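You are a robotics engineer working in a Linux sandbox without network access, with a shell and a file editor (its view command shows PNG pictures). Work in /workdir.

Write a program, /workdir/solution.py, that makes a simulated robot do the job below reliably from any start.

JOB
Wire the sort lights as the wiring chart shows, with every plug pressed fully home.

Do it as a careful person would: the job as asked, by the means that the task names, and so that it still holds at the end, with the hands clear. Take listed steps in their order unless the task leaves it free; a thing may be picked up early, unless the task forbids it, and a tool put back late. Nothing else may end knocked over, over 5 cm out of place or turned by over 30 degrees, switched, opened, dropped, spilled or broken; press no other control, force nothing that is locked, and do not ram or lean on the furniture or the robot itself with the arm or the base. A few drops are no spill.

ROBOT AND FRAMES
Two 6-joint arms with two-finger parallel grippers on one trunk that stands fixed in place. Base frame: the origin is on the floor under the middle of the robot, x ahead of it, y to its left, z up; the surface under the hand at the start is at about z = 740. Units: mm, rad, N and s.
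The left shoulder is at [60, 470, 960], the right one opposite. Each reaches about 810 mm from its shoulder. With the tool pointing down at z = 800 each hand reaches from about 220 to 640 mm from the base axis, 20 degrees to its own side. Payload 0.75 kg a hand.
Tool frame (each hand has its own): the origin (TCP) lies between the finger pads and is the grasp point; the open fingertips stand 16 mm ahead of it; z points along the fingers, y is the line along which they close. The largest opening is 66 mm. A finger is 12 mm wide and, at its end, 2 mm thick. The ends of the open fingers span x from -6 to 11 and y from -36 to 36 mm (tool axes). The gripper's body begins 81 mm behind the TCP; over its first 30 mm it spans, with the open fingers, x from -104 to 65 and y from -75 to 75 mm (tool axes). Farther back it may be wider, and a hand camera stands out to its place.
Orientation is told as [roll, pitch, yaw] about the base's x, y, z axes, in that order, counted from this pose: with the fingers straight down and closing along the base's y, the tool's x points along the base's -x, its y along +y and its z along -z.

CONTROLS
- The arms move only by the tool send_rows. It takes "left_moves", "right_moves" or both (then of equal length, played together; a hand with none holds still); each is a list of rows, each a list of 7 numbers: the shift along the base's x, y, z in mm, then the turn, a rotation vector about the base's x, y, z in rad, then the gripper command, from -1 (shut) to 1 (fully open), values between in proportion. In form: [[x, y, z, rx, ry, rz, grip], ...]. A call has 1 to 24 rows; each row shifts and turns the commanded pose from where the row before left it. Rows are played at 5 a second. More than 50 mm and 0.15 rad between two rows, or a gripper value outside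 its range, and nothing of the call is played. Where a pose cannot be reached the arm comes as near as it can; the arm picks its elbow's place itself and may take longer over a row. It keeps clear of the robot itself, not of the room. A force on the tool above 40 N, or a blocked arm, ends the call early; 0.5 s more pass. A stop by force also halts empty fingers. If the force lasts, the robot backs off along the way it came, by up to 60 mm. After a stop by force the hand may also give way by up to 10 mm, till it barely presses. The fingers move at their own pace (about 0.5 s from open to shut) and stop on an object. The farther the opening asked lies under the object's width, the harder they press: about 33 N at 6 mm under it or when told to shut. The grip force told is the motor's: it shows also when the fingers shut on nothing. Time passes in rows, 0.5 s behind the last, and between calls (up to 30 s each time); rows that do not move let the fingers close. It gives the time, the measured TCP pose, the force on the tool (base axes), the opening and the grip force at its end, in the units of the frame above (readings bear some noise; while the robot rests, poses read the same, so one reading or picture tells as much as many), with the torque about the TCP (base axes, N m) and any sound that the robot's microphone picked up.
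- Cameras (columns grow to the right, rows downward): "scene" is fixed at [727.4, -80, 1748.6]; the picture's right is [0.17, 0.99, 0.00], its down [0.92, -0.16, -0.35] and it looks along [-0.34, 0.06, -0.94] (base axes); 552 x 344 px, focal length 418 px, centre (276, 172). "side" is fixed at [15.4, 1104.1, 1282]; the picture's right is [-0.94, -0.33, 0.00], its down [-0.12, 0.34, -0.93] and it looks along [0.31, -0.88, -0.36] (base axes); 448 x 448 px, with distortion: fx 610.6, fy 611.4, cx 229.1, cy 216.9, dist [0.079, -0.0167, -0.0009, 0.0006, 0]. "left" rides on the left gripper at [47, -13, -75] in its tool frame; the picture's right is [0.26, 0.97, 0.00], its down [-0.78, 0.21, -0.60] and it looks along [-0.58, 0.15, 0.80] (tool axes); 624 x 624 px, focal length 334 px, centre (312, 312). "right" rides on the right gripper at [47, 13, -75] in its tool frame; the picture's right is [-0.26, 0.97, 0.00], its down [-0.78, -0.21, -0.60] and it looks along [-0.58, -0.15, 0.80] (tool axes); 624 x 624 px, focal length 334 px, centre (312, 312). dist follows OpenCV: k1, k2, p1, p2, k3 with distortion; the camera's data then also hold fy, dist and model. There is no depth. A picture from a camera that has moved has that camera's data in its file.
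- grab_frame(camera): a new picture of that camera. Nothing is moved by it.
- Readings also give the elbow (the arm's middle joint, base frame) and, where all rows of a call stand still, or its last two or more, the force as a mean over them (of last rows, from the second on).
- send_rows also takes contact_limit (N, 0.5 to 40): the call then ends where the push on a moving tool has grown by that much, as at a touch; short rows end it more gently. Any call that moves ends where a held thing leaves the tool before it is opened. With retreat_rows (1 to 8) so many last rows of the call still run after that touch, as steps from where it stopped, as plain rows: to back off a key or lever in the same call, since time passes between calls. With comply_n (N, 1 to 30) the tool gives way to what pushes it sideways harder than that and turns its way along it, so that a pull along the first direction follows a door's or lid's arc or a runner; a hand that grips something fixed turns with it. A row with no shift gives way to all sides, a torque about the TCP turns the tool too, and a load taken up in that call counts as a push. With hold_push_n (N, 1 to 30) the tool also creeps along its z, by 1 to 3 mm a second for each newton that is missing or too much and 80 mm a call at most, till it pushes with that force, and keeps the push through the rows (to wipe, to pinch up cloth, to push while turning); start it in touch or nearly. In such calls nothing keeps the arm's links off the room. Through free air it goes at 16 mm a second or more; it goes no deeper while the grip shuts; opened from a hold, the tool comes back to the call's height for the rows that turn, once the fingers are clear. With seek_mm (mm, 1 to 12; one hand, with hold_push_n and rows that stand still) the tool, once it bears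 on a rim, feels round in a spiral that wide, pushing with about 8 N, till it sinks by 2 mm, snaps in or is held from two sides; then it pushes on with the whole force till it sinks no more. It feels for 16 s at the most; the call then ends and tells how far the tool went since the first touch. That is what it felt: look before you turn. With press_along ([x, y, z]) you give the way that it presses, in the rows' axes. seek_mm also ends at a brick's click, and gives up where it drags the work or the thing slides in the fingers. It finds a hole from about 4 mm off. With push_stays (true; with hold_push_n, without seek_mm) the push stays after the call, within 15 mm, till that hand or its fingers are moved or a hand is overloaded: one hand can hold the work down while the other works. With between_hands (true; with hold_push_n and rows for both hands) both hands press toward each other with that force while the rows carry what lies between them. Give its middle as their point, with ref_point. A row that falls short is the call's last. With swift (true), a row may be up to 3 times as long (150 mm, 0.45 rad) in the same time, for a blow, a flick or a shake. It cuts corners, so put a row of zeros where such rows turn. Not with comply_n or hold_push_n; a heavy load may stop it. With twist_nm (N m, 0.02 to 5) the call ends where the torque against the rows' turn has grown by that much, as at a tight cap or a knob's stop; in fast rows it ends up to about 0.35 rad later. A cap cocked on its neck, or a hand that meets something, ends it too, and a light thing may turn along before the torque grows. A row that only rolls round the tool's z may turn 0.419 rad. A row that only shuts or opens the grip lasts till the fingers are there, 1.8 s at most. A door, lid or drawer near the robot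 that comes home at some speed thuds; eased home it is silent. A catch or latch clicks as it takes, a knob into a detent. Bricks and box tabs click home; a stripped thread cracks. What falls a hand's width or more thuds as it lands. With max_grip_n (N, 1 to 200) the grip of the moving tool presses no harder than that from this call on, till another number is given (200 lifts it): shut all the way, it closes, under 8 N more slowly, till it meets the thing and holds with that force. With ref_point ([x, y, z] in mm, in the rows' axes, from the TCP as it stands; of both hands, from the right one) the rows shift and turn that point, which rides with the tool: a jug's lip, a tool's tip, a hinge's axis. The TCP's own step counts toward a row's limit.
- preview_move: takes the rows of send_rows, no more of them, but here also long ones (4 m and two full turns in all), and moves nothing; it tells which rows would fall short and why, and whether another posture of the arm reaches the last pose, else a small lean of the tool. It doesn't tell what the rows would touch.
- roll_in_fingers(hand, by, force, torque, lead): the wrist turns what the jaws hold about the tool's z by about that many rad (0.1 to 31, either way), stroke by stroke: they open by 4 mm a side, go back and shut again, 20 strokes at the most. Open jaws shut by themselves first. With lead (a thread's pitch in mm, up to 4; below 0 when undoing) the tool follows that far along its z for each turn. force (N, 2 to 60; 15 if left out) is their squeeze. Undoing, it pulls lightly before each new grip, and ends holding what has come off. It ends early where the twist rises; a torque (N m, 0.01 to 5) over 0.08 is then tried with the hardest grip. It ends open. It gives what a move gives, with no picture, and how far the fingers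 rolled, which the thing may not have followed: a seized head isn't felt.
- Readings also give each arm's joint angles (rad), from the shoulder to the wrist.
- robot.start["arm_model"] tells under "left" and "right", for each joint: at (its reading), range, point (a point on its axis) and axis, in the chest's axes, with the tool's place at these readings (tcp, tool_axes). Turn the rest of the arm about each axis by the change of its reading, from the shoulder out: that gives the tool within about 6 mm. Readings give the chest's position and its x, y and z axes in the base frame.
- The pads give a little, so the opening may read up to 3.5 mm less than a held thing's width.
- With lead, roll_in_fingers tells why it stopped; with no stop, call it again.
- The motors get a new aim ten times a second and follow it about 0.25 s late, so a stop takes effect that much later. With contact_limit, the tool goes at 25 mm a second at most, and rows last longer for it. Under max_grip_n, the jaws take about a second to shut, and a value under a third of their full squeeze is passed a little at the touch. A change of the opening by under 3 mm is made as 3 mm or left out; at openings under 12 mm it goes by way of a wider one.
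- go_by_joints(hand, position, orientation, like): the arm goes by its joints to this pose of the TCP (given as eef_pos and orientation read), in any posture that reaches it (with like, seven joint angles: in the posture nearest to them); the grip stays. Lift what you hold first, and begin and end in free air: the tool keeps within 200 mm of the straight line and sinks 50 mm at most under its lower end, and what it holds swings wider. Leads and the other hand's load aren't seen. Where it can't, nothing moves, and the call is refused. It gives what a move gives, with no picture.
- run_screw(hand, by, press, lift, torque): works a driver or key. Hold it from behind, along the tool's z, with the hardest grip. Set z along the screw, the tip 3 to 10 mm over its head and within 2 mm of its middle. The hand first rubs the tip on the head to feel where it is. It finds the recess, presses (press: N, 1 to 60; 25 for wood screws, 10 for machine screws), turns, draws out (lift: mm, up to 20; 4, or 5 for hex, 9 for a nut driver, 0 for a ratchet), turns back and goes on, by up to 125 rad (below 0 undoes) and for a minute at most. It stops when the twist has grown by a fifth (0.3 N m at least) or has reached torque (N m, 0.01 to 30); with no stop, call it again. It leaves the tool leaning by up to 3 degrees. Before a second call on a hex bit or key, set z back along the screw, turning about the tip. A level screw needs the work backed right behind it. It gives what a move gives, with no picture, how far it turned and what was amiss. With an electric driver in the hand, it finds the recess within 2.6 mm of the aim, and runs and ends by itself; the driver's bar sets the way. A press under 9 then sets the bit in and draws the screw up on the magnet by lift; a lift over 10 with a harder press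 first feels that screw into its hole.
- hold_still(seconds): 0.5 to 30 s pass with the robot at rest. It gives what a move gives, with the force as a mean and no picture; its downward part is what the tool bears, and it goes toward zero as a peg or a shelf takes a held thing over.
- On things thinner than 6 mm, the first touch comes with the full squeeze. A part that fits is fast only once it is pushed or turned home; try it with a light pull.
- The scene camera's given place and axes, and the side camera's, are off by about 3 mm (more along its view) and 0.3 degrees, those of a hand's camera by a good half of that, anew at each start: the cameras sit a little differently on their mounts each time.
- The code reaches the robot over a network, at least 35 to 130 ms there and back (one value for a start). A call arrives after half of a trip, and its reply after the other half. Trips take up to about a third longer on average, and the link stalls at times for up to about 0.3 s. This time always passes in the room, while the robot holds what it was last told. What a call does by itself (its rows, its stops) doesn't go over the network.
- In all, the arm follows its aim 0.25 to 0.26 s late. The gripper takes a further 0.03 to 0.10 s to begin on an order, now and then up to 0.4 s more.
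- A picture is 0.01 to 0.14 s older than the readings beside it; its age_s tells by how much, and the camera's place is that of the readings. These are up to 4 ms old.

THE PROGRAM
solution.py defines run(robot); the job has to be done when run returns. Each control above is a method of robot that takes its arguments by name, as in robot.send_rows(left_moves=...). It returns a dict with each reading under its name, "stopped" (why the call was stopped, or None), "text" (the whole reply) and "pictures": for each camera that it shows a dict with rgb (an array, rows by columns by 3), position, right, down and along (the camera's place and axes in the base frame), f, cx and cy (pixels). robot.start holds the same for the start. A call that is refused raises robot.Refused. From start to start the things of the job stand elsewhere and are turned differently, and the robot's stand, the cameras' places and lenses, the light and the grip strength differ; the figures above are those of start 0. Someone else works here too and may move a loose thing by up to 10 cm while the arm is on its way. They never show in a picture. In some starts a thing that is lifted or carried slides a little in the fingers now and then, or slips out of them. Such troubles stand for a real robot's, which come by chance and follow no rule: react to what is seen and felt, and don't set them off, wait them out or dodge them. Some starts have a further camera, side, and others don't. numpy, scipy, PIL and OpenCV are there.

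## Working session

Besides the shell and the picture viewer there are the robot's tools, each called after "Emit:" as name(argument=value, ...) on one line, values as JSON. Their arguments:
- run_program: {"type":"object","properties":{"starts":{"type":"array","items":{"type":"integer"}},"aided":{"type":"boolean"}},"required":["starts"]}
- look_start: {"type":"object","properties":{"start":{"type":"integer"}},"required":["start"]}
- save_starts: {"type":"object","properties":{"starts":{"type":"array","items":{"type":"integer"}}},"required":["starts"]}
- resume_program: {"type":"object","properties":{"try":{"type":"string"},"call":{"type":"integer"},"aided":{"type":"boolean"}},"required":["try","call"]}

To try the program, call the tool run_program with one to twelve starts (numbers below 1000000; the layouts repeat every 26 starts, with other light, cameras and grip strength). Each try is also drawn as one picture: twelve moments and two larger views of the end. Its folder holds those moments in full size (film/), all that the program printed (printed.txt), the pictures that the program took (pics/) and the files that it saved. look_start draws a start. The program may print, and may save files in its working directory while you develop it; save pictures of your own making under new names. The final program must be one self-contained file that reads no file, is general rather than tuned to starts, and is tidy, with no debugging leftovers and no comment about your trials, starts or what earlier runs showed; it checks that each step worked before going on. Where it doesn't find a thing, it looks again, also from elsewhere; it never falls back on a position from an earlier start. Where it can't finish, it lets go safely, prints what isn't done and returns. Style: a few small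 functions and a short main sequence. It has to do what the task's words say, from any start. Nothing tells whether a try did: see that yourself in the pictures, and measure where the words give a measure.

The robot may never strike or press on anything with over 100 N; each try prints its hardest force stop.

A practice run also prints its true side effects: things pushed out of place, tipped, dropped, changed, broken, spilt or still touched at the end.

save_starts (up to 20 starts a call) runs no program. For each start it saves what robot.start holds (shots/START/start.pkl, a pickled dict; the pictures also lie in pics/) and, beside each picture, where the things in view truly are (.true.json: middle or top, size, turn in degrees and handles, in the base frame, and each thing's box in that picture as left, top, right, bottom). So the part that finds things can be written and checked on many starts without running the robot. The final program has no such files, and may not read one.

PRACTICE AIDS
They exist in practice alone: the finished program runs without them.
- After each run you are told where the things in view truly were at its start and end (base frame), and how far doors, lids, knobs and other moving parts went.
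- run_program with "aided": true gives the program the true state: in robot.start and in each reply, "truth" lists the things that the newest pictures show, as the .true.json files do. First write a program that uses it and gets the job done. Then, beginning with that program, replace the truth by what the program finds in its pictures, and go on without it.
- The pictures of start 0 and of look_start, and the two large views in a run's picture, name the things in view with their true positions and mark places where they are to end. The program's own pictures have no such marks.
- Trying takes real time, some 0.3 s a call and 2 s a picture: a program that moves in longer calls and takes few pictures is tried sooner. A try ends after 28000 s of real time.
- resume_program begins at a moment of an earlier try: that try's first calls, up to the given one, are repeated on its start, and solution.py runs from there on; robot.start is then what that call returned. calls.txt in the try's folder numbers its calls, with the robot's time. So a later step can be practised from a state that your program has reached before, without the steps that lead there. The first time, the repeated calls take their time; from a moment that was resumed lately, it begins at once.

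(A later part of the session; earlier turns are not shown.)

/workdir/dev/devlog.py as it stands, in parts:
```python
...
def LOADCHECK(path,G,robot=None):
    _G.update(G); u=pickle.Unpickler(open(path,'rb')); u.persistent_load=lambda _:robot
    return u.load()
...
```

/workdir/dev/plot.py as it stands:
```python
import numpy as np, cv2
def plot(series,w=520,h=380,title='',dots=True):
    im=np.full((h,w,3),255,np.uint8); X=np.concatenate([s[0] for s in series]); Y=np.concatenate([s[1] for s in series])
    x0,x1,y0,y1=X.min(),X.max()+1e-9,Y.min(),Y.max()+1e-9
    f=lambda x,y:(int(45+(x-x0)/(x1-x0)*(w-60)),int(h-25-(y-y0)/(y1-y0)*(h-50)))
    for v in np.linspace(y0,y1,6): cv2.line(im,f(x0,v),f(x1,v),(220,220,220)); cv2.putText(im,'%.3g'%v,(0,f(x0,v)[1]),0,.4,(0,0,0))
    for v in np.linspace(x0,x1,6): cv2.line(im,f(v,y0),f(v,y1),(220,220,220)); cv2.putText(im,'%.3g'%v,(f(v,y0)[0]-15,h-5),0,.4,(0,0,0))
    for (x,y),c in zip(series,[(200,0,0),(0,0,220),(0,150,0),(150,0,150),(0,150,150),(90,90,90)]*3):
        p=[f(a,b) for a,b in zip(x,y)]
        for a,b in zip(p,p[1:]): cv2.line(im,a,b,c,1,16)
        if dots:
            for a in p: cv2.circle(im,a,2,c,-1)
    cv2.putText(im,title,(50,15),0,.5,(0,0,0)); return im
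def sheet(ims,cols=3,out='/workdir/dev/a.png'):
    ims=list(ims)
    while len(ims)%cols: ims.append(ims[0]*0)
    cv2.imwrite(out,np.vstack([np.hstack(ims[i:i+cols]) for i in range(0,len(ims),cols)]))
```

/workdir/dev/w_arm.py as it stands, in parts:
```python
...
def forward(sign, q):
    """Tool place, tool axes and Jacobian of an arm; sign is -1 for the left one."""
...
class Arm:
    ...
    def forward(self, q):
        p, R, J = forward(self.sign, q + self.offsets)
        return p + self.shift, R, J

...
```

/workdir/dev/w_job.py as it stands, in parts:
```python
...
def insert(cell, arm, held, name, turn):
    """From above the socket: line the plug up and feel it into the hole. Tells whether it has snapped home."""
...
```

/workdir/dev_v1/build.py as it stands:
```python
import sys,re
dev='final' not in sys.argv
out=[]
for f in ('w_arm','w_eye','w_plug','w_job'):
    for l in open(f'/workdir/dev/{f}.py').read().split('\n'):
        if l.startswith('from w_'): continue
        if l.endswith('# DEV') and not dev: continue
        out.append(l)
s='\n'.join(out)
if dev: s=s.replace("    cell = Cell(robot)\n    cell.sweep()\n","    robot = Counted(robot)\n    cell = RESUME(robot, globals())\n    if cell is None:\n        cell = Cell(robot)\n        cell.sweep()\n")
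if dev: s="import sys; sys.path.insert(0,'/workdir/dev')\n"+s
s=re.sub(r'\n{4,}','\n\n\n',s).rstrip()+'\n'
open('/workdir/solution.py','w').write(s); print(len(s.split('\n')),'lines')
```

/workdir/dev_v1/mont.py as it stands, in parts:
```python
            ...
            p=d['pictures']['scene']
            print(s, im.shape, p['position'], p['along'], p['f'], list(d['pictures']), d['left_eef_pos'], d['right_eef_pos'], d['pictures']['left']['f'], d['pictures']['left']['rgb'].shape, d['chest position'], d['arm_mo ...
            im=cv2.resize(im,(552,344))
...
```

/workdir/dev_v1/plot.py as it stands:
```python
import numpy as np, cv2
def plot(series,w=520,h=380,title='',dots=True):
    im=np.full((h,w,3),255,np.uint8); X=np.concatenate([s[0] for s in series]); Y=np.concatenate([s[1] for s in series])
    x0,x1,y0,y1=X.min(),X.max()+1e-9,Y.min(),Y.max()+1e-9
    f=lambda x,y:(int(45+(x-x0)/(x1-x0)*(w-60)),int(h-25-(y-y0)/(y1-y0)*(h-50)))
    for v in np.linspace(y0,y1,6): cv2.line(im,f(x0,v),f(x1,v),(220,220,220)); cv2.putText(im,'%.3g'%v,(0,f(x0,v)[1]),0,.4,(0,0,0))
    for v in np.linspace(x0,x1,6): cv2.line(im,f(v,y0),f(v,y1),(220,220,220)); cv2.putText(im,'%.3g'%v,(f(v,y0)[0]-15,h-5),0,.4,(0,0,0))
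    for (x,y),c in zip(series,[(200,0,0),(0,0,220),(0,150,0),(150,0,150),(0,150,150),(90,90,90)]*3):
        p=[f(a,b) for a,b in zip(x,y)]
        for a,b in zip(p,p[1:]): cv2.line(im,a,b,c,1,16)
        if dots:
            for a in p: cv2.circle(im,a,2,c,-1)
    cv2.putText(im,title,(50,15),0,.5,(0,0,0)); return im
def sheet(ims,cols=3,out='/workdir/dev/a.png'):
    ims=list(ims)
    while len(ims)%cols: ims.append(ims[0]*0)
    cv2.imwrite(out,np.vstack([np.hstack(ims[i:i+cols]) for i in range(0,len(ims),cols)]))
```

View /workdir/runs/022_start1/film.png

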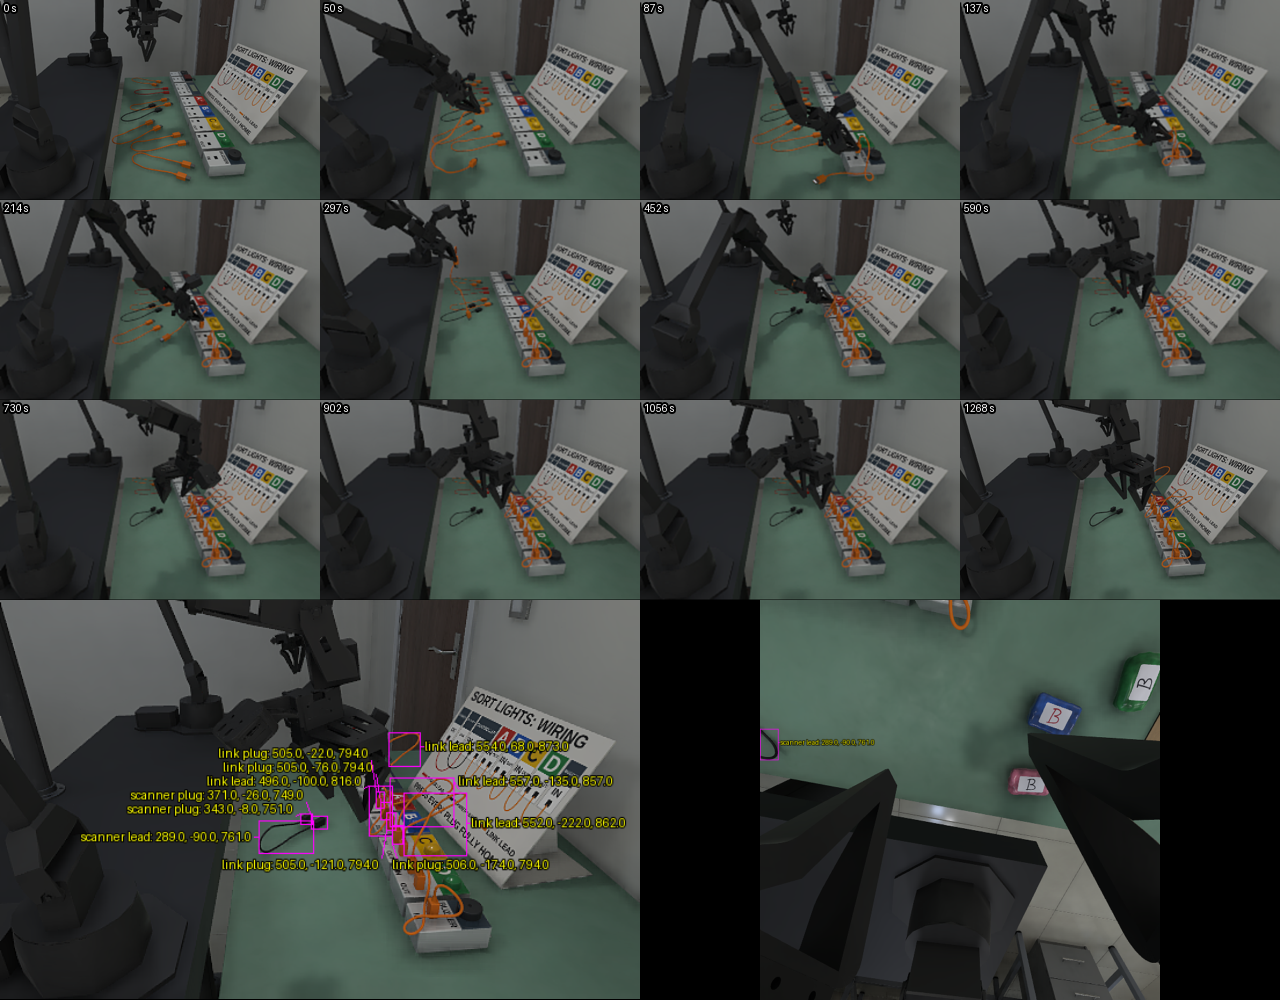

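```bash
cd /workdir && grep -a -m2 -B16 "passed its limit" runs/022_start2/log.txt | cut -c1-200; echo; grep -a -A8 "PLAN \['B OUT', 'C IN'\] right 52" runs/022_start1/log.txt | cut -c1-200; echo; cat > dev/dev_err.py <<'E'
import sys,re,glob,numpy as np
for f in sorted(glob.glob(f'/workdir/runs/{sys.argv[1]}*/log.txt')):
    for l in open(f,errors='ignore'):
        if l.startswith(('follow','jump')):
            a=[np.array(x.split(),float) for x in re.findall(r'\[([^\]]*)\]',l)]
            if np.abs(a[2]).max()>float(sys.argv[2]): print(f.split('/')[-2][4:],l.strip()[:170])
E
python3 dev/dev_err.py 022 0.06
```

```text
  lying 0.00 0.84 [442.7 -330.4 746.8] [30.4 0.2 -2.1]
  lying 0.35 0.84 [442.6 -330.3 747.0] [30.3 0.8 -2.2]
  lying 0.00 0.86 [416.1 -285.1 747.9] [30.5 0.6 -4.0]
  lying 0.35 0.77 [415.3 -285.5 751.1] [31.2 11.4 2.2]
PLAN ['D OUT', 'BUZZER IN'] right 52 [442.6 -330.3 747.0] [30.3 0.8 -2.2] 0.84 0.00 [0.27 0.48 2.37 2.67 0.39 0.24]
jump right [406.9 -351.2 838.7] [0.24 0.11 2.48 1.92 0.21 0.97] [0.000 -0.014 -0.000 0.023 0.007 -0.031] 20.30
jump right [416.3 -345.7 785.4] [0.25 0.34 2.45 2.54 0.34 0.35] [-0.004 -0.005 0.000 0.001 0.004 -0.008] 21.70
  row 0 0 0.00 [0.000 0.000 0.000] [0.000 0.000 0.000]
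  lying 0.00 0.49 [444.0 -329.6 748.6] [30.5 -1.8 -3.3]
  lying 0.35 0.50 [443.7 -329.9 748.4] [30.5 -1.4 -2.9]
KEEP 7 near
near 0.50 [443.7 -329.9 748.4] [30.5 -1.4 -2.9] was [442.6 -330.3 747.0] [30.3 0.8 -2.2]
follow right 4 [427.3 -339.5 765.4] [0.25 0.44 2.42 2.67 0.44 0.22] [-0.001 -0.005 -0.003 -0.002 -0.003 0.003] 24.30
  settle [0.17 -1.26 4.31]
  settle [-0.24 0.96 -0.21]
follow right 3 [433.9 -335.6 754.7] [0.26 0.49 2.38 2.69 0.45 0.20] [-0.002 -0.018 0.007 -0.019 -0.003 0.008] 26.20
TROUBLE stopped in row 1 (right hand): the force on the tool passed its limit at 54 N (the readings are from after the stop); the commanded pose is now the measured one
--
  lying 0.00 0.87 [440.6 -322.0 748.1] [31.3 -4.0 2.5]
  lying 0.35 0.87 [440.6 -322.0 748.1] [31.4 -3.7 2.6]
  lying 0.00 0.79 [415.3 -281.9 747.1] [30.8 0.0 0.2]
  lying 0.35 0.79 [415.3 -281.9 747.1] [30.8 0.1 0.1]
PLAN ['D OUT', 'BUZZER IN'] right 60 [440.6 -322.0 748.1] [31.3 -4.0 2.5] 0.87 0.00 [0.30 0.47 2.33 2.57 0.29 0.35]
jump right [416.2 -336.9 787.3] [0.28 0.32 2.41 2.36 0.24 0.55] [-0.005 -0.005 0.001 -0.003 0.006 -0.002] 37.00
jump right [416.2 -336.9 787.3] [0.28 0.32 2.41 2.36 0.24 0.55] [0.000 -0.003 0.001 0.004 -0.002 -0.002] 37.80
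  row 0 0 0.00 [0.000 0.000 0.000] [0.000 0.000 0.000]
  lying 0.00 0.51 [442.5 -323.6 748.0] [30.9 -4.9 -3.0]
  lying 0.35 0.52 [442.4 -323.6 747.9] [30.9 -4.8 -3.1]
KEEP 9 near
near 0.52 [442.4 -323.6 747.9] [30.9 -4.8 -3.1] was [440.6 -322.0 748.1] [31.3 -4.0 2.5]
follow right 4 [427.3 -332.7 766.4] [0.29 0.42 2.37 2.55 0.29 0.36] [0.001 -0.009 -0.000 -0.002 -0.007 -0.002] 40.60
  settle [-0.38 -1.16 4.79]
  settle [-0.01 1.22 0.59]
follow right 3 [433.2 -329.2 755.1] [0.29 0.47 2.34 2.60 0.31 0.32] [-0.001 -0.016 0.007 0.002 0.002 -0.012] 42.50
TROUBLE stopped in row 1 (right hand): the force on the tool passed its limit at 42 N (the readings are from after the stop); the commanded pose is now the measured one

PLAN ['B OUT', 'C IN'] right 52 [321.6 -113.1 747.5] [32.0 0.6 -2.7] 0.82 0.00 [1.09 0.54 2.19 -2.06 0.38 -0.57]
jump right [286.4 -135.1 839.1] [1.14 0.22 2.29 -1.41 0.36 -1.21] [-0.000 -0.011 -0.002 0.012 0.006 -0.010] 272.90
follow right 4 [295.7 -129.3 785.8] [1.12 0.41 2.27 -1.88 0.37 -0.73] [0.017 -0.136 0.025 0.294 -0.005 -0.298] 274.00
TROUBLE it found no way there; nothing moved
CHECK 237 step 276.00
jump right [283.3 -109.4 886.2] [1.21 0.39 1.69 -0.45 1.19 -1.16] [-0.001 -0.001 0.000 0.000 0.003 -0.002] 277.80
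  row 0 10 0.00 [0.000 0.000 0.000] [0.000 0.000 0.000]
KEEP 29 look
look [321.2 -131.8 749.0] 0.98 ('l', 348, -157, 30, 1.32) ('l', 321, -112, 30, 1.31)

start0 jump left [386.4 151.7 919.2] [0.80 0.34 1.59 -0.07 1.10 0.25] [-0.00 0.92 -1.56 0.06 1.01 0.14] 534.50
start0 follow left 9 [466.6 229.7 923.6] [0.55 0.64 1.10 -0.04 1.64 -0.01] [0.02 0.54 -1.08 -0.01 0.58 -0.00] 539.50
start0 jump left [466.6 229.7 923.6] [0.55 0.64 1.10 -0.04 1.64 -0.01] [0.02 0.54 -1.08 -0.01 0.58 -0.00] 540.30
start0 follow left 17 [369.3 44.8 878.8] [0.98 0.64 1.22 -0.12 1.20 -2.17] [-0.02 0.57 -1.19 0.01 1.01 0.01] 549.20
start0 jump left [369.3 44.8 878.8] [0.98 0.64 1.22 -0.12 1.20 -2.17] [-0.01 0.58 -1.19 0.01 1.01 -0.02] 550.00
start1 jump right [435.1 -397.9 892.6] [0.19 -0.05 2.47 0.06 -0.05 0.21] [-0.001 -0.005 -0.002 -0.136 0.012 0.124] 83.30
start1 jump right [460.7 -257.3 860.6] [0.50 0.24 2.20 0.67 -0.02 -0.23] [-0.002 -0.010 0.002 -0.095 0.010 0.093] 233.80
start1 follow right 4 [295.7 -129.3 785.8] [1.12 0.41 2.27 -1.88 0.37 -0.73] [0.017 -0.136 0.025 0.294 -0.005 -0.298] 274.00
start5 jump left [431.1 133.6 850.9] [0.74 0.36 2.05 1.69 -0.02 1.39] [-0.003 -0.001 0.003 -0.144 0.006 0.136] 476.60
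```

```bash
cd /workdir && grep -a -n "TROUBLE no straight" -A14 runs/022_start0/log.txt | sed -n 45,75p | cut -c1-190; grep -a "  row" runs/022_start2/log.txt | head -12; awk '$2>24 && $2<29' runs/022_start2/calls.txt; ls runs/022_start2/check | head -3; python3 dev/k.py -c 3 -s 600 022_start2 6-11
```

```text
700-jump left [411.0 41.7 919.2] [0.91 0.70 0.98 -0.07 1.35 0.36] [-0.002 -0.001 0.006 0.002 0.001 -0.003] 513.40
701-  row 106 165 0.72 [0.44 -0.53 0.24] [-0.044 -0.023 -0.030]
702-KEEP 66 look
--
715:TROUBLE no straight way
716-CHECK 454 step 518.80
717-jump left [386.3 151.7 919.2] [0.80 0.34 1.59 -0.07 1.10 0.25] [0.001 -0.003 -0.002 -0.006 0.005 0.006] 521.40
718-  row 127 191 0.52 [-0.03 -0.10 0.55] [0.004 0.089 0.057]
719-KEEP 68 look
720-look [426.6 132.4 740.0] 0.96 ('l', 397, 302, -10, 1.24) ('p', 445, 261, -10, 1.32) ('p', 436, 210, -10, 1.31)
721-  merits
722-jump left [411.2 261.7 919.2] [0.55 0.20 1.81 -0.04 1.02 -0.00] [0.001 -0.007 -0.001 -0.001 0.000 0.001] 524.10
723-  row 111 149 0.85 [-0.03 0.51 0.35] [0.064 0.114 0.065]
724-KEEP 69 look
725-look [451.6 242.4 740.0] 0.96 ('l', 396, 301, -10, 1.31) ('l', 403, 353, -10, 1.24) ('p', 439, 209, -10, 1.31) ('p', 445, 262, -10, 1.31)
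726-  merits
727-jump left [411.2 41.7 919.2] [0.91 0.70 0.98 -0.07 1.35 0.36] [0.001 -0.000 0.005 -0.002 0.002 0.002] 526.50
728-  row 107 165 0.68 [0.29 -0.60 0.19] [-0.040 0.024 -0.040]
729-KEEP 70 look
--
742:TROUBLE no straight way
743-CHECK 466 step 531.80
744-jump left [386.4 151.7 919.2] [0.80 0.34 1.59 -0.07 1.10 0.25] [-0.00 0.92 -1.56 0.06 1.01 0.14] 534.50
745-  row 88 136 0.40 [0.45 -0.29 0.26] [-0.054 0.014 -0.039]
746-KEEP 72 look
747-look [426.7 132.4 740.0] 0.92 ('p', 438, 210, -10, 1.3) ('p', 445, 261, -10, 1.21)
748-  merits
749-follow left 9 [466.6 229.7 923.6] [0.55 0.64 1.10 -0.04 1.64 -0.01] [0.02 0.54 -1.08 -0.01 0.58 -0.00] 539.50
750-jump left [466.6 229.7 923.6] [0.55 0.64 1.10 -0.04 1.64 -0.01] [0.02 0.54 -1.08 -0.01 0.58 -0.00] 540.30
751-  row 129 161 0.68 [0.63 -0.02 0.21] [0.042 -0.097 0.029]
752-KEEP 73 look
  row 39 46 2.01 [1.3 6.5 5.1] [-1.13 0.13 -0.59]
  row 100 123 3.06 [1.4 6.3 -0.5] [-1.01 0.52 -0.84]
  row 175 209 3.94 [1.37 -0.82 -1.67] [-0.249 0.101 -0.225]
  row 196 208 2.57 [-4.0 1.0 6.1] [2.38 -0.49 0.45]
  row 92 95 1.40 [-1.78 -0.50 0.47] [-0.181 -0.130 0.063]
  row 0 13 0.00 [0.000 0.000 0.000] [0.000 0.000 0.000]
  row 0 0 0.00 [0.000 0.000 0.000] [0.000 0.000 0.000]
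  row 0 22 0.00 [0.000 0.000 0.000] [0.000 0.000 0.000]
  row 0 0 0.00 [0.000 0.000 0.000] [0.000 0.000 0.000]
  row 0 23 0.00 [0.000 0.000 0.000] [0.000 0.000 0.000]
  row 0 0 0.00 [0.000 0.000 0.000] [0.000 0.000 0.000]
  row 0 22 0.00 [0.000 0.000 0.000] [0.000 0.000 0.000]
19 24.3 s send_rows
20 25.0 s send_rows
21 26.2 s send_rows
22 27.0 s send_rows
23 27.8 s send_rows
0012_step.pkl
0024_step.pkl
0037_step.pkl
```

View /workdir/dev/a.png

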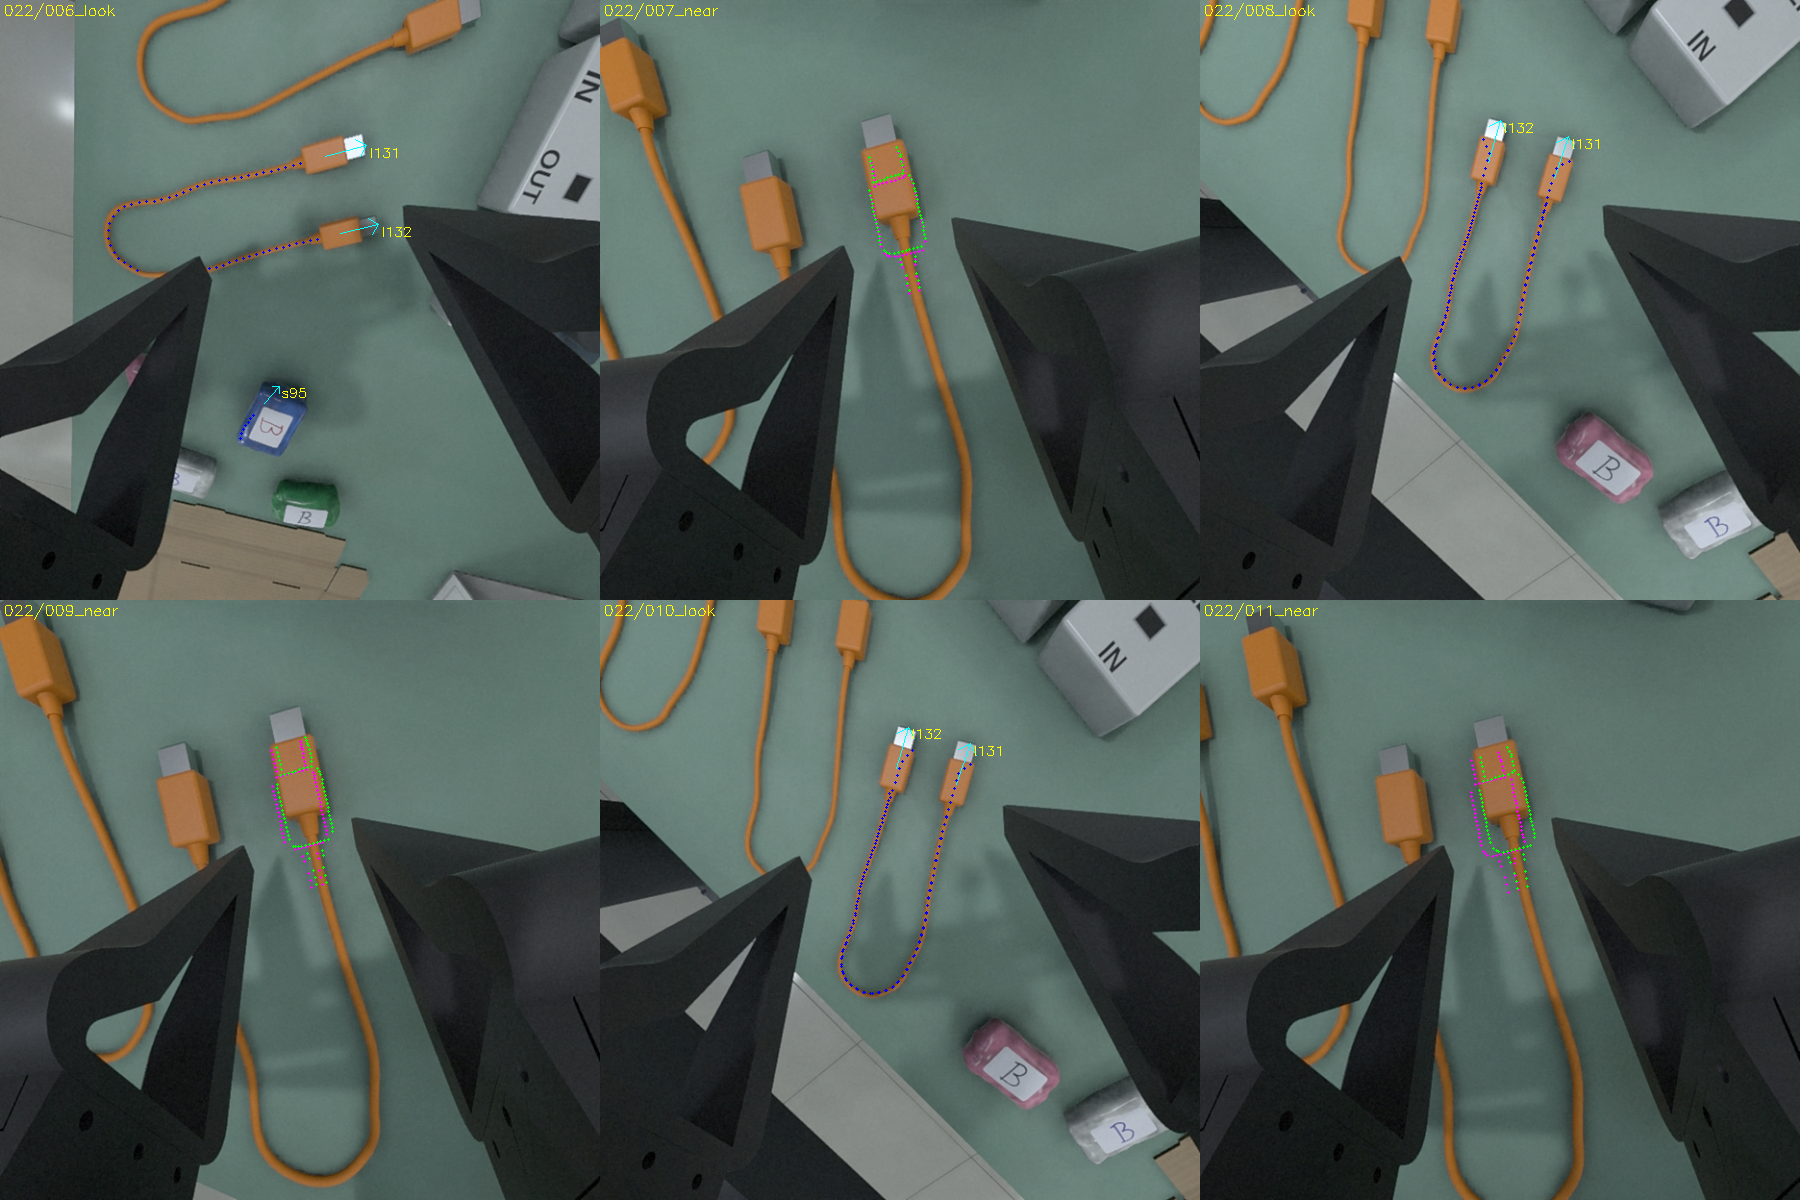

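```bash
cd /workdir && sed -n 728,800p runs/022_start0/log.txt | cut -c1-170 | grep -v "  lying\|KEEP\|merits"; ls runs/022_start0/check | sed -n 18,30p; python3 - <<'E'
import os,sys; os.environ['OFFLINE']='1'; sys.path.insert(0,'dev')
import w_job; from w_job import *
import glob
for f in sorted(glob.glob('runs/022_start0/check/04[5-9]*')):
    tag,cell,kw=LOADCHECK(f,vars(w_job)); a=cell.arms[0]; print(f, a.reply['left_eef_pos'],a.reply['left_joint angles'],a.reply['left_elbow'],forward(-1,a.q)[0].round(1)); print(a.reply['text'][:200].replace('\n',' | '))
E
```

```text
  row 107 165 0.68 [0.29 -0.60 0.19] [-0.040 0.024 -0.040]
look [451.5 22.4 740.0] 0.96 ('s', 406, 48, 180, 1.11)
PLAN ['SCANNER DATA'] left 68 [407.0 47.0 748.3] [-179.0 5.6 5.2] 0.85 0.00 [0.81 1.16 0.67 0.17 1.48 0.77]
follow left 5 [423.4 47.2 793.7] [0.80 1.15 0.57 0.16 1.60 0.78] [-0.002 -0.011 0.029 -0.003 -0.013 -0.008] 528.90
follow left 1 [423.4 47.2 793.7] [0.80 1.15 0.57 0.16 1.60 0.78] [-0.002 0.003 0.005 0.004 0.001 -0.003] 529.70
  row 47 54 1.90 [-0.50 -0.45 -0.65] [-0.207 -0.060 -0.058]
near 0.81 [407.4 47.2 747.2] [-179.8 0.7 -0.4] was [407.0 47.0 748.3] [-179.0 5.6 5.2]
TROUBLE no straight way
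CHECK 466 step 531.80
jump left [386.4 151.7 919.2] [0.80 0.34 1.59 -0.07 1.10 0.25] [-0.00 0.92 -1.56 0.06 1.01 0.14] 534.50
  row 88 136 0.40 [0.45 -0.29 0.26] [-0.054 0.014 -0.039]
look [426.7 132.4 740.0] 0.92 ('p', 438, 210, -10, 1.3) ('p', 445, 261, -10, 1.21)
follow left 9 [466.6 229.7 923.6] [0.55 0.64 1.10 -0.04 1.64 -0.01] [0.02 0.54 -1.08 -0.01 0.58 -0.00] 539.50
jump left [466.6 229.7 923.6] [0.55 0.64 1.10 -0.04 1.64 -0.01] [0.02 0.54 -1.08 -0.01 0.58 -0.00] 540.30
  row 129 161 0.68 [0.63 -0.02 0.21] [0.042 -0.097 0.029]
look [451.6 242.4 740.0] 0.92 ('s', 404, 44, -170, 1.18) ('p', 443, 262, -10, 1.31) ('p', 436, 211, -10, 1.3)
follow left 17 [369.3 44.8 878.8] [0.98 0.64 1.22 -0.12 1.20 -2.17] [-0.02 0.57 -1.19 0.01 1.01 0.01] 549.20
jump left [369.3 44.8 878.8] [0.98 0.64 1.22 -0.12 1.20 -2.17] [-0.01 0.58 -1.19 0.01 1.01 -0.02] 550.00
  row 0 0 0.00 [0.000 0.000 0.000] [0.000 0.000 0.000]
look [404.4 44.4 749.0] 0.88 ('s', 403, 47, 180, 1.24)
PLAN ['SCANNER DATA'] left 64 [400.8 47.3 749.5] [-179.8 9.8 -3.8] 0.56 0.00 [0.82 1.13 0.73 0.16 1.46 0.75]
follow left 23 [422.0 47.4 851.5] [0.81 1.10 0.48 0.16 1.74 0.80] [-0.001 0.007 -0.005 -0.001 0.003 0.000] 557.60
follow left 2 [417.0 47.3 795.2] [0.81 1.11 0.64 0.16 1.57 0.77] [-0.002 0.003 -0.002 0.000 0.006 -0.007] 558.60
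  row 48 56 1.50 [-0.47 -0.47 -0.50] [-0.148 -0.095 -0.078]
near 0.54 [400.6 46.9 748.8] [179.6 8.1 -2.8] was [400.8 47.3 749.5] [-179.8 9.8 -3.8]
follow left 4 [411.8 46.9 769.1] [0.81 1.16 0.63 0.18 1.55 0.75] [-0.001 0.000 -0.001 0.001 -0.001 -0.005] 560.20
  settle [2.01 -0.17 2.92]
  settle [-2.10 0.78 -2.32]
  settle [-1.60 1.27 -4.01]
follow left 4 [408.1 46.9 756.1] [0.82 1.17 0.66 0.18 1.51 0.74] [-0.004 -0.009 0.018 -0.000 -0.009 -0.007] 563.90
picked 16.90 33.30 [18.8 -2.0 15.6] 64.06
CARRY SCANNER DATA 0 None
follow left 3 [411.1 48.7 815.8] [0.81 1.08 0.63 0.18 1.62 0.76] [0.000 0.021 -0.022 0.004 0.014 -0.001] 566.10
jump left [460.1 134.4 848.3] [0.60 0.55 1.57 0.40 0.76 0.32] [-0.002 0.003 -0.005 0.003 0.010 -0.006] 568.00
jump left [503.1 207.8 854.7] [0.54 0.39 1.98 0.59 0.02 -0.06] [-0.001 -0.005 -0.004 0.009 0.015 -0.015] 569.60
jump left [546.0 281.1 838.4] [0.57 0.55 2.06 0.78 -0.73 -0.44] [0.002 0.001 -0.002 0.005 0.006 -0.004] 571.20
CHECK 490 hover 571.20
  row 46 75 4.50 [-0.06 1.43 1.17] [0.17 -0.15 0.37]
held 0.48 [-7.3 -0.8 -1.9] [0.9 -10.1 -1.2]
socket SCANNER DATA [0.12 -1.13 -0.72] [0.046 -0.099 0.192]
follow left 4 [541.8 279.4 814.7] [0.60 0.71 2.07 0.64 -1.03 -0.23] [-0.002 -0.001 0.001 -0.005 0.011 -0.002] 573.20
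follow left 2 [541.8 279.4 808.7] [0.60 0.73 2.07 0.64 -1.04 -0.22] [-0.002 -0.003 0.003 -0.007 0.009 -0.002] 574.10
  settle [-0.63 -0.49 1.39]
  settle [0.79 -0.71 -0.12]
  settle [0.08 -0.63 0.71]
  probe [0.000 0.000 0.000] 6 [-0.88 -0.29 0.21] [-0.55 0.11 0.47] [-5.1, 3.3, 10.4] False
  probe [0.000 0.000 0.000] 11 [-0.83 0.50 -2.95] [-0.69 0.49 0.72] [2.6, 0.6, 13.5] False
  probe [0.000 0.000 0.000] 14 [-0.9 0.5 -7.8] [-0.76 1.28 0.71] [3.3, 1.2, 14.7] True
  row 60 117 1.03 [0.49 0.50 0.02] [0.001 0.060 0.183]
socket SCANNER DATA [-0.27 -0.67 0.21] [-0.015 0.064 0.125]
standing SCANNER DATA 0.48 1.00 [0.84 0.24 -0.20] [-1.71 1.26 0.34]
SEATED SCANNER DATA 582.50
0290_hover.pkl
0306_step.pkl
0318_step.pkl
0335_hover.pkl
0348_step.pkl
0367_hover.pkl
0381_step.pkl
0405_hover.pkl
0418_step.pkl
0430_step.pkl
0442_step.pkl
0454_step.pkl
0466_step.pkl
runs/022_start0/check/0454_step.pkl [431.1, 44.3, 858.6] [0.799, 1.194, 0.0, 0.25, 0.162, 1.871, 0.812] [270.1, 254.0, 1015.0] [431.1  44.6 858.7]
time_s: 518.8 | left_eef_pos: [431.1, 44.3, 858.6] | left_orientation: [0.012, 0.232, -0.021] | left_force: [-4.1, 4.3, 0.8] | left_ft_torque: [-0.13, -0.21, -0.02] | left_opening: 35.8 | left_grip_force: 0.1 | lef
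runs/022_start0/check/0466_step.pkl [432.5, 44.4, 846.8] [0.794, 1.239, 0.0, 0.201, 0.171, 1.88, 0.812] [272.0, 254.1, 1001.1] [432.7  44.6 846.8]
time_s: 531.8 | left_eef_pos: [432.5, 44.4, 846.8] | left_orientation: [0.01, 0.244, -0.017] | left_force: [-0.7, -0.3, -0.1] | left_ft_torque: [-0.07, -0.12, 0.02] | left_opening: 35.8 | left_grip_force: 0.1 | lef
runs/022_start0/check/0490_hover.pkl [544.4, 270.8, 843.5] [0.569, 0.552, 0.0, 2.063, 0.78, -0.724, -0.442] [235.1, 358.1, 1183.8] [544.2 270.7 842.8]
time_s: 571.2 | left_eef_pos: [544.4, 270.8, 843.5] | left_orientation: [0.094, -1.147, -0.136] | left_force: [2.3, -1.3, 2.5] | left_ft_torque: [-0.04, 0.2, -0.17] | left_opening: 16.9 | left_grip_force: 33.2 | le
```

```bash
cd /workdir && ls && ls dev && wc -l dev/w_*.py && cat dev/build.py && cat dev/w_arm.py
```

```text
dev
dev_v1
pics
runs
shots
solution.py
start0
__pycache__
a.png
ba.pkl
base.py
build.py
c0.py
cal.pkl
cal0.py
cal1.py
dev_err.py
devlog.py
exp.py
k.py
kin.py
m0.png
m1.png
m2.png
mont.py
ortho.py
plot.py
resume.txt
rowfit0.py
s.sh
t_col.py
t_row.py
t_spot.py
v.py
w_arm.py
w_cell.py
w_eye.py
w_job.py
w_plug.py
  208 dev/w_arm.py
  152 dev/w_cell.py
  210 dev/w_eye.py
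  443 dev/w_job.py
  205 dev/w_plug.py
 1218 total
import sys,re
dev='final' not in sys.argv
out=[]
for f in ('w_arm','w_eye','w_plug','w_cell','w_job'):
    for l in open(f'/workdir/dev/{f}.py').read().split('\n'):
        if l.startswith('from w_'): continue
        if l.endswith('# DEV') and not dev: continue
        out.append(l)
s='\n'.join(out)
if dev: s=s.replace("    cell = Cell(robot)\n    cell.sweep()\n","    robot = Counted(robot)\n    cell = RESUME(robot, globals())\n    if cell is None:\n        cell = Cell(robot)\n        cell.sweep()\n")
if dev: s="import sys; sys.path.insert(0,'/workdir/dev')\n"+s
s=re.sub(r'\n{4,}','\n\n\n',s).rstrip()+'\n'
open('/workdir/solution.py','w').write(s); print(len(s.split('\n')),'lines')
import cv2
import numpy as np
from scipy.spatial.transform import Rotation

from devlog import *  # DEV
X, Y, Z = np.eye(3)
DOWN = np.diag([-1.0, 1.0, -1.0])
UPPER_ARM, FOREARM, HAND = np.array([59.55, 0.0, 300.0]), 300.0, 199.7
LIMITS = np.array([[-3.05, -1.81, 0.04, -3.05, -1.83, -3.05], [3.05, 1.22, 3.10, 3.05, 2.19, 3.05]])
STIFFNESS = np.array([175, 200, 300, 40, 80, 16.0])
LEAD_LOW = np.array([-0.002, -0.044, -0.012, -0.004, -0.002, -0.005])
LEAD_HIGH = np.array([0.002, -0.006, 0.003, 0.003, 0.006, 0.003])


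def rot(v):
    return cv2.Rodrigues(np.asarray(v, float))[0]


def turn_of(R):
    return Rotation.from_matrix(R).as_rotvec()


def unit(v):
    return v / np.linalg.norm(v)


def tool_axes(yaw=0.0, tilt=0.0, roll=0.0):
    """Fingers down, leant forward by tilt, turned by yaw and rolled about themselves (degrees)."""
    yaw, tilt, roll = np.radians([yaw, tilt, roll])
    return rot(yaw * Z) @ rot(-tilt * Y) @ DOWN @ rot(roll * Z)


def forward(sign, q):
    """Tool place, tool axes and Jacobian of an arm; sign is -1 for the left one."""
    R, at, axes, points = np.eye(3), np.array([60.0, -470.0 * sign, 960.0]), [], []
    for angle, axis, link in zip(q, (sign * Z, Y, Y, sign * Z, Y, sign * Z), (0 * Z, UPPER_ARM, FOREARM * Z, 0 * Z, 0 * Z, HAND * Z)):
        axes.append(R @ axis)
        points.append(at)
        R = R @ rot(axis * angle)
        at = at + R @ link
    return at, R, np.vstack([np.cross(axes, at - np.array(points)).T, np.transpose(axes)])


def inverse(sign, p, R):
    """The two elbow-up postures for a tool pose, or none if it is out of reach."""
    w = p - HAND * R[:, 2] - [60.0, -470.0 * sign, 960.0]
    upper, reach = np.linalg.norm(UPPER_ARM), np.linalg.norm(w)
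    bend = (reach ** 2 - upper ** 2 - FOREARM ** 2) / (2 * upper * FOREARM)
    if abs(bend) > 0.985:
        return []
    bend, slant, heading = np.arccos(bend), np.arctan2(UPPER_ARM[0], UPPER_ARM[2]), np.arctan2(w[1], w[0])
    q2 = np.arctan2(np.hypot(w[0], w[1]), w[2]) - np.arctan2(FOREARM * np.sin(bend), upper + FOREARM * np.cos(bend)) - slant
    M = (rot(heading * Z) @ rot((q2 + bend + slant) * Y)).T @ R
    return [np.array([sign * heading, q2, bend + slant, sign * np.arctan2(k * M[1, 2], k * M[0, 2]),
                      k * np.arccos(np.clip(M[2, 2], -1, 1)), sign * np.arctan2(k * M[2, 1], -k * M[2, 0])]) for k in (1, -1)]


class Trouble(Exception):
    """A step did not work, and has to be made anew."""


class Arm:
    """An arm that is moved in true coordinates; its soft joints are led by what their friction and weight take."""

    def __init__(self, robot, side):
        self.robot, self.side, self.sign = robot, side, -1 if side == 'left' else 1
        self.offsets, self.shift = np.zeros(6), np.zeros(3)
        self.grip, self.aim = 1.0, None
        self.take(robot.start)

    def take(self, reply):
        self.reply = reply
        self.q = np.delete(reply[self.side + '_joint angles'], 2)
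        self.opening = reply[self.side + '_opening']

    def forward(self, q):
        p, R, J = forward(self.sign, q + self.offsets)
        return p + self.shift, R, J

    def pose(self):
        p, R, _ = self.forward(self.q)
        return p + self.reply[self.side + '_eef_pos'] - forward(self.sign, self.q)[0], R

    def postures(self, p, R):
        found = [q - self.offsets for q in inverse(self.sign, p - self.shift, R)]
        return [q for q in found if np.all((q > LIMITS[0] + 0.04) & (q < LIMITS[1] - 0.04))]

    def solve(self, p, R, near):
        found = self.postures(p, R)
        return min(found, key=lambda q: np.abs(q - near).sum()) if found else None

    def straight(self, q, p, R, step=25.0):
        """Postures along a straight line from posture q to a pose; None if the wrist would have to flip."""
        a, A, _ = self.forward(q)
        shift, turn, path = p - a, turn_of(R @ A.T), [q]
        count = int(max(np.linalg.norm(shift) / step, np.linalg.norm(turn) / 0.1)) + 1
        for t in np.arange(1, count + 1) / count:
            path.append(self.solve(a + t * shift, rot(t * turn) @ A, path[-1]))
            if path[-1] is None or np.abs(path[-1] - path[-2]).max() > 0.6:
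                return None
        return path[1:]

    def swing(self, q, goal, hump=0.0):
        """Postures that turn the wrist's joints evenly while the tool goes straight, or over a hump, to the goal."""
        a, b, path = self.forward(q)[0], self.forward(goal)[0], []
        count = int(max(np.linalg.norm(b - a) / 28, np.abs(goal - q).max() / 0.13)) + 1
        for t in np.arange(1, count + 1) / count:
            between = q + t * (goal - q)
            for _ in range(3):
                p, _, J = self.forward(between)
                between[:3] += np.linalg.solve(J[:3, :3].T @ J[:3, :3] + 3000 * np.eye(3), J[:3, :3].T @ (a + t * (b - a) + hump * np.sin(np.pi * t) * Z - p))
                between[2] = max(between[2], 0.5)
            path.append(between)
        return path[:-1] + [goal]

    def jump(self, q):
        aim = q + np.where(q > self.q, LEAD_HIGH, LEAD_LOW)
        p, R, _ = forward(self.sign, aim)
        self.aim = None
        try:
            self.take(self.robot.go_by_joints(hand=self.side, position=p.tolist(), like=np.insert(aim, 2, 0).tolist(),
                                              orientation=Rotation.from_matrix(R @ DOWN).as_euler('xyz').tolist()))
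        except self.robot.Refused as refusal:
            raise Trouble(str(refusal))
        LOG('jump', self.side, self.forward(q)[0], q, self.q - q, self.reply['time_s'])  # DEV
        if self.reply['stopped']:
            raise Trouble(self.reply['stopped'])
        self.aim = aim

    def send(self, rows):
        self.take(self.robot.send_rows(**{self.side + '_moves': [[*map(float, row), self.grip] for row in rows]}))
        if self.reply['stopped']:
            self.aim = None
            raise Trouble(self.reply['stopped'])

    def play(self, aims):
        poses, rows = [forward(self.sign, q) for q in [self.aim, *aims]], []
        for (a, A, _), (b, B, _) in zip(poses, poses[1:]):
            row = np.r_[b - a, turn_of(B @ A.T)]
            parts = int(max(np.linalg.norm(row[:3]) / 49, np.linalg.norm(row[3:]) / 0.148)) + 1
            rows += [row / parts] * parts
        for i in range(0, len(rows), 24):
            self.send(rows[i:i + 24])
        self.aim = aims[-1]

    def follow(self, path):
        aims, lead = [], np.clip(self.aim - self.q, LEAD_LOW, LEAD_HIGH)
        for a, b in zip([self.q, *path], path):
            lead = np.where(b - a > 2e-4, LEAD_HIGH, np.where(b - a < -2e-4, LEAD_LOW, lead))
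            aims.append(b + lead)
        self.play(aims)
        LOG('follow', self.side, len(path), self.forward(path[-1])[0], path[-1], self.q - path[-1], self.reply['time_s'])  # DEV

    def travel(self, path):
        """Go along a path in free air; by the joints, piece by piece, where the wrist is nearly straight."""
        bends = np.array([self.q, *path])[:, 4]
        if self.aim is not None and (bends.min() > 0.25 or bends.max() < -0.25):
            self.follow(path)
        else:
            for piece in np.array_split(np.array(path), len(path) // 7 + 1):
                self.jump(piece[-1])
        if np.abs(self.q - path[-1]).max() > 0.25:
            self.jump(path[-1])

    def line(self, p, R, step=20.0):
        path = self.straight(self.q, p, R, step)
        if path is None:
            raise Trouble('no straight way')
        if self.aim is None:
            self.jump(path[-1])
        else:
            self.follow(path)

    def back_off(self, back, up):
        """Draw the hand back along its fingers and upward, whatever it was last told."""
        self.aim = None
        self.send([np.r_[up * Z - back * self.pose()[1][:, 2], 0 * Z] / 3] * 3)

    def set_opening(self, opening):
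        self.grip = max(opening / 33.0 - 1.0, -1.0)
        self.send([np.zeros(6)])

    def nudge(self, point, goal, R):
        """One small correction that brings a point (in tool axes) to the goal; only joints with a real need are stirred."""
        a, A = self.pose()
        J, weight = self.forward(self.q)[2], np.array([1, 1, 0.5, 60, 60, 60])
        J[:3] += np.cross(J[3:].T, A @ point).T
        J, error = J * weight[:, None], np.r_[goal - a - A @ point, turn_of(R @ A.T)] * weight
        need, lead = np.linalg.solve(J.T @ J + 300 * np.eye(6), J.T @ error), self.aim - self.q
        edge = np.where(need > 0, np.clip(lead, LEAD_HIGH - 0.002, LEAD_HIGH + 0.012), np.clip(lead, LEAD_LOW - 0.012, LEAD_LOW + 0.002))
        self.play([np.where(np.abs(need) > [0.0007, 0.002, 0.002, 0.003, 0.002, 0.004], self.q + need + edge, self.aim + 0.5 * need)])

    def settle(self, point, goal, R, within, tries=8):
        for _ in range(tries):
            a, A = self.pose()
            error = a + A @ point - goal
            LOG('  settle', error)  # DEV
            if np.linalg.norm(error[:2]) < within and error[2] < 1.5:
                return
            self.nudge(point, goal + np.clip(error[2], -2, 0) * Z, R)

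    def push(self, point, force):
        """Aim the joints so that the hand bears straight down with this force at a point (in tool axes)."""
        _, R, J = self.forward(self.q)
        way = np.linalg.lstsq(J, np.r_[-Z, 0 * Z], rcond=1e-4)[0] * (force > 0)
        edge = (LEAD_LOW + LEAD_HIGH) / 2 + (LEAD_HIGH - LEAD_LOW) / 2 * np.tanh(way / 5e-4)
        aim = self.q + edge + J.T @ np.r_[-force * Z, np.cross(R @ point, -force * Z)] / 1000 / STIFFNESS
        self.play([(self.aim + aim) / 2, aim])
```

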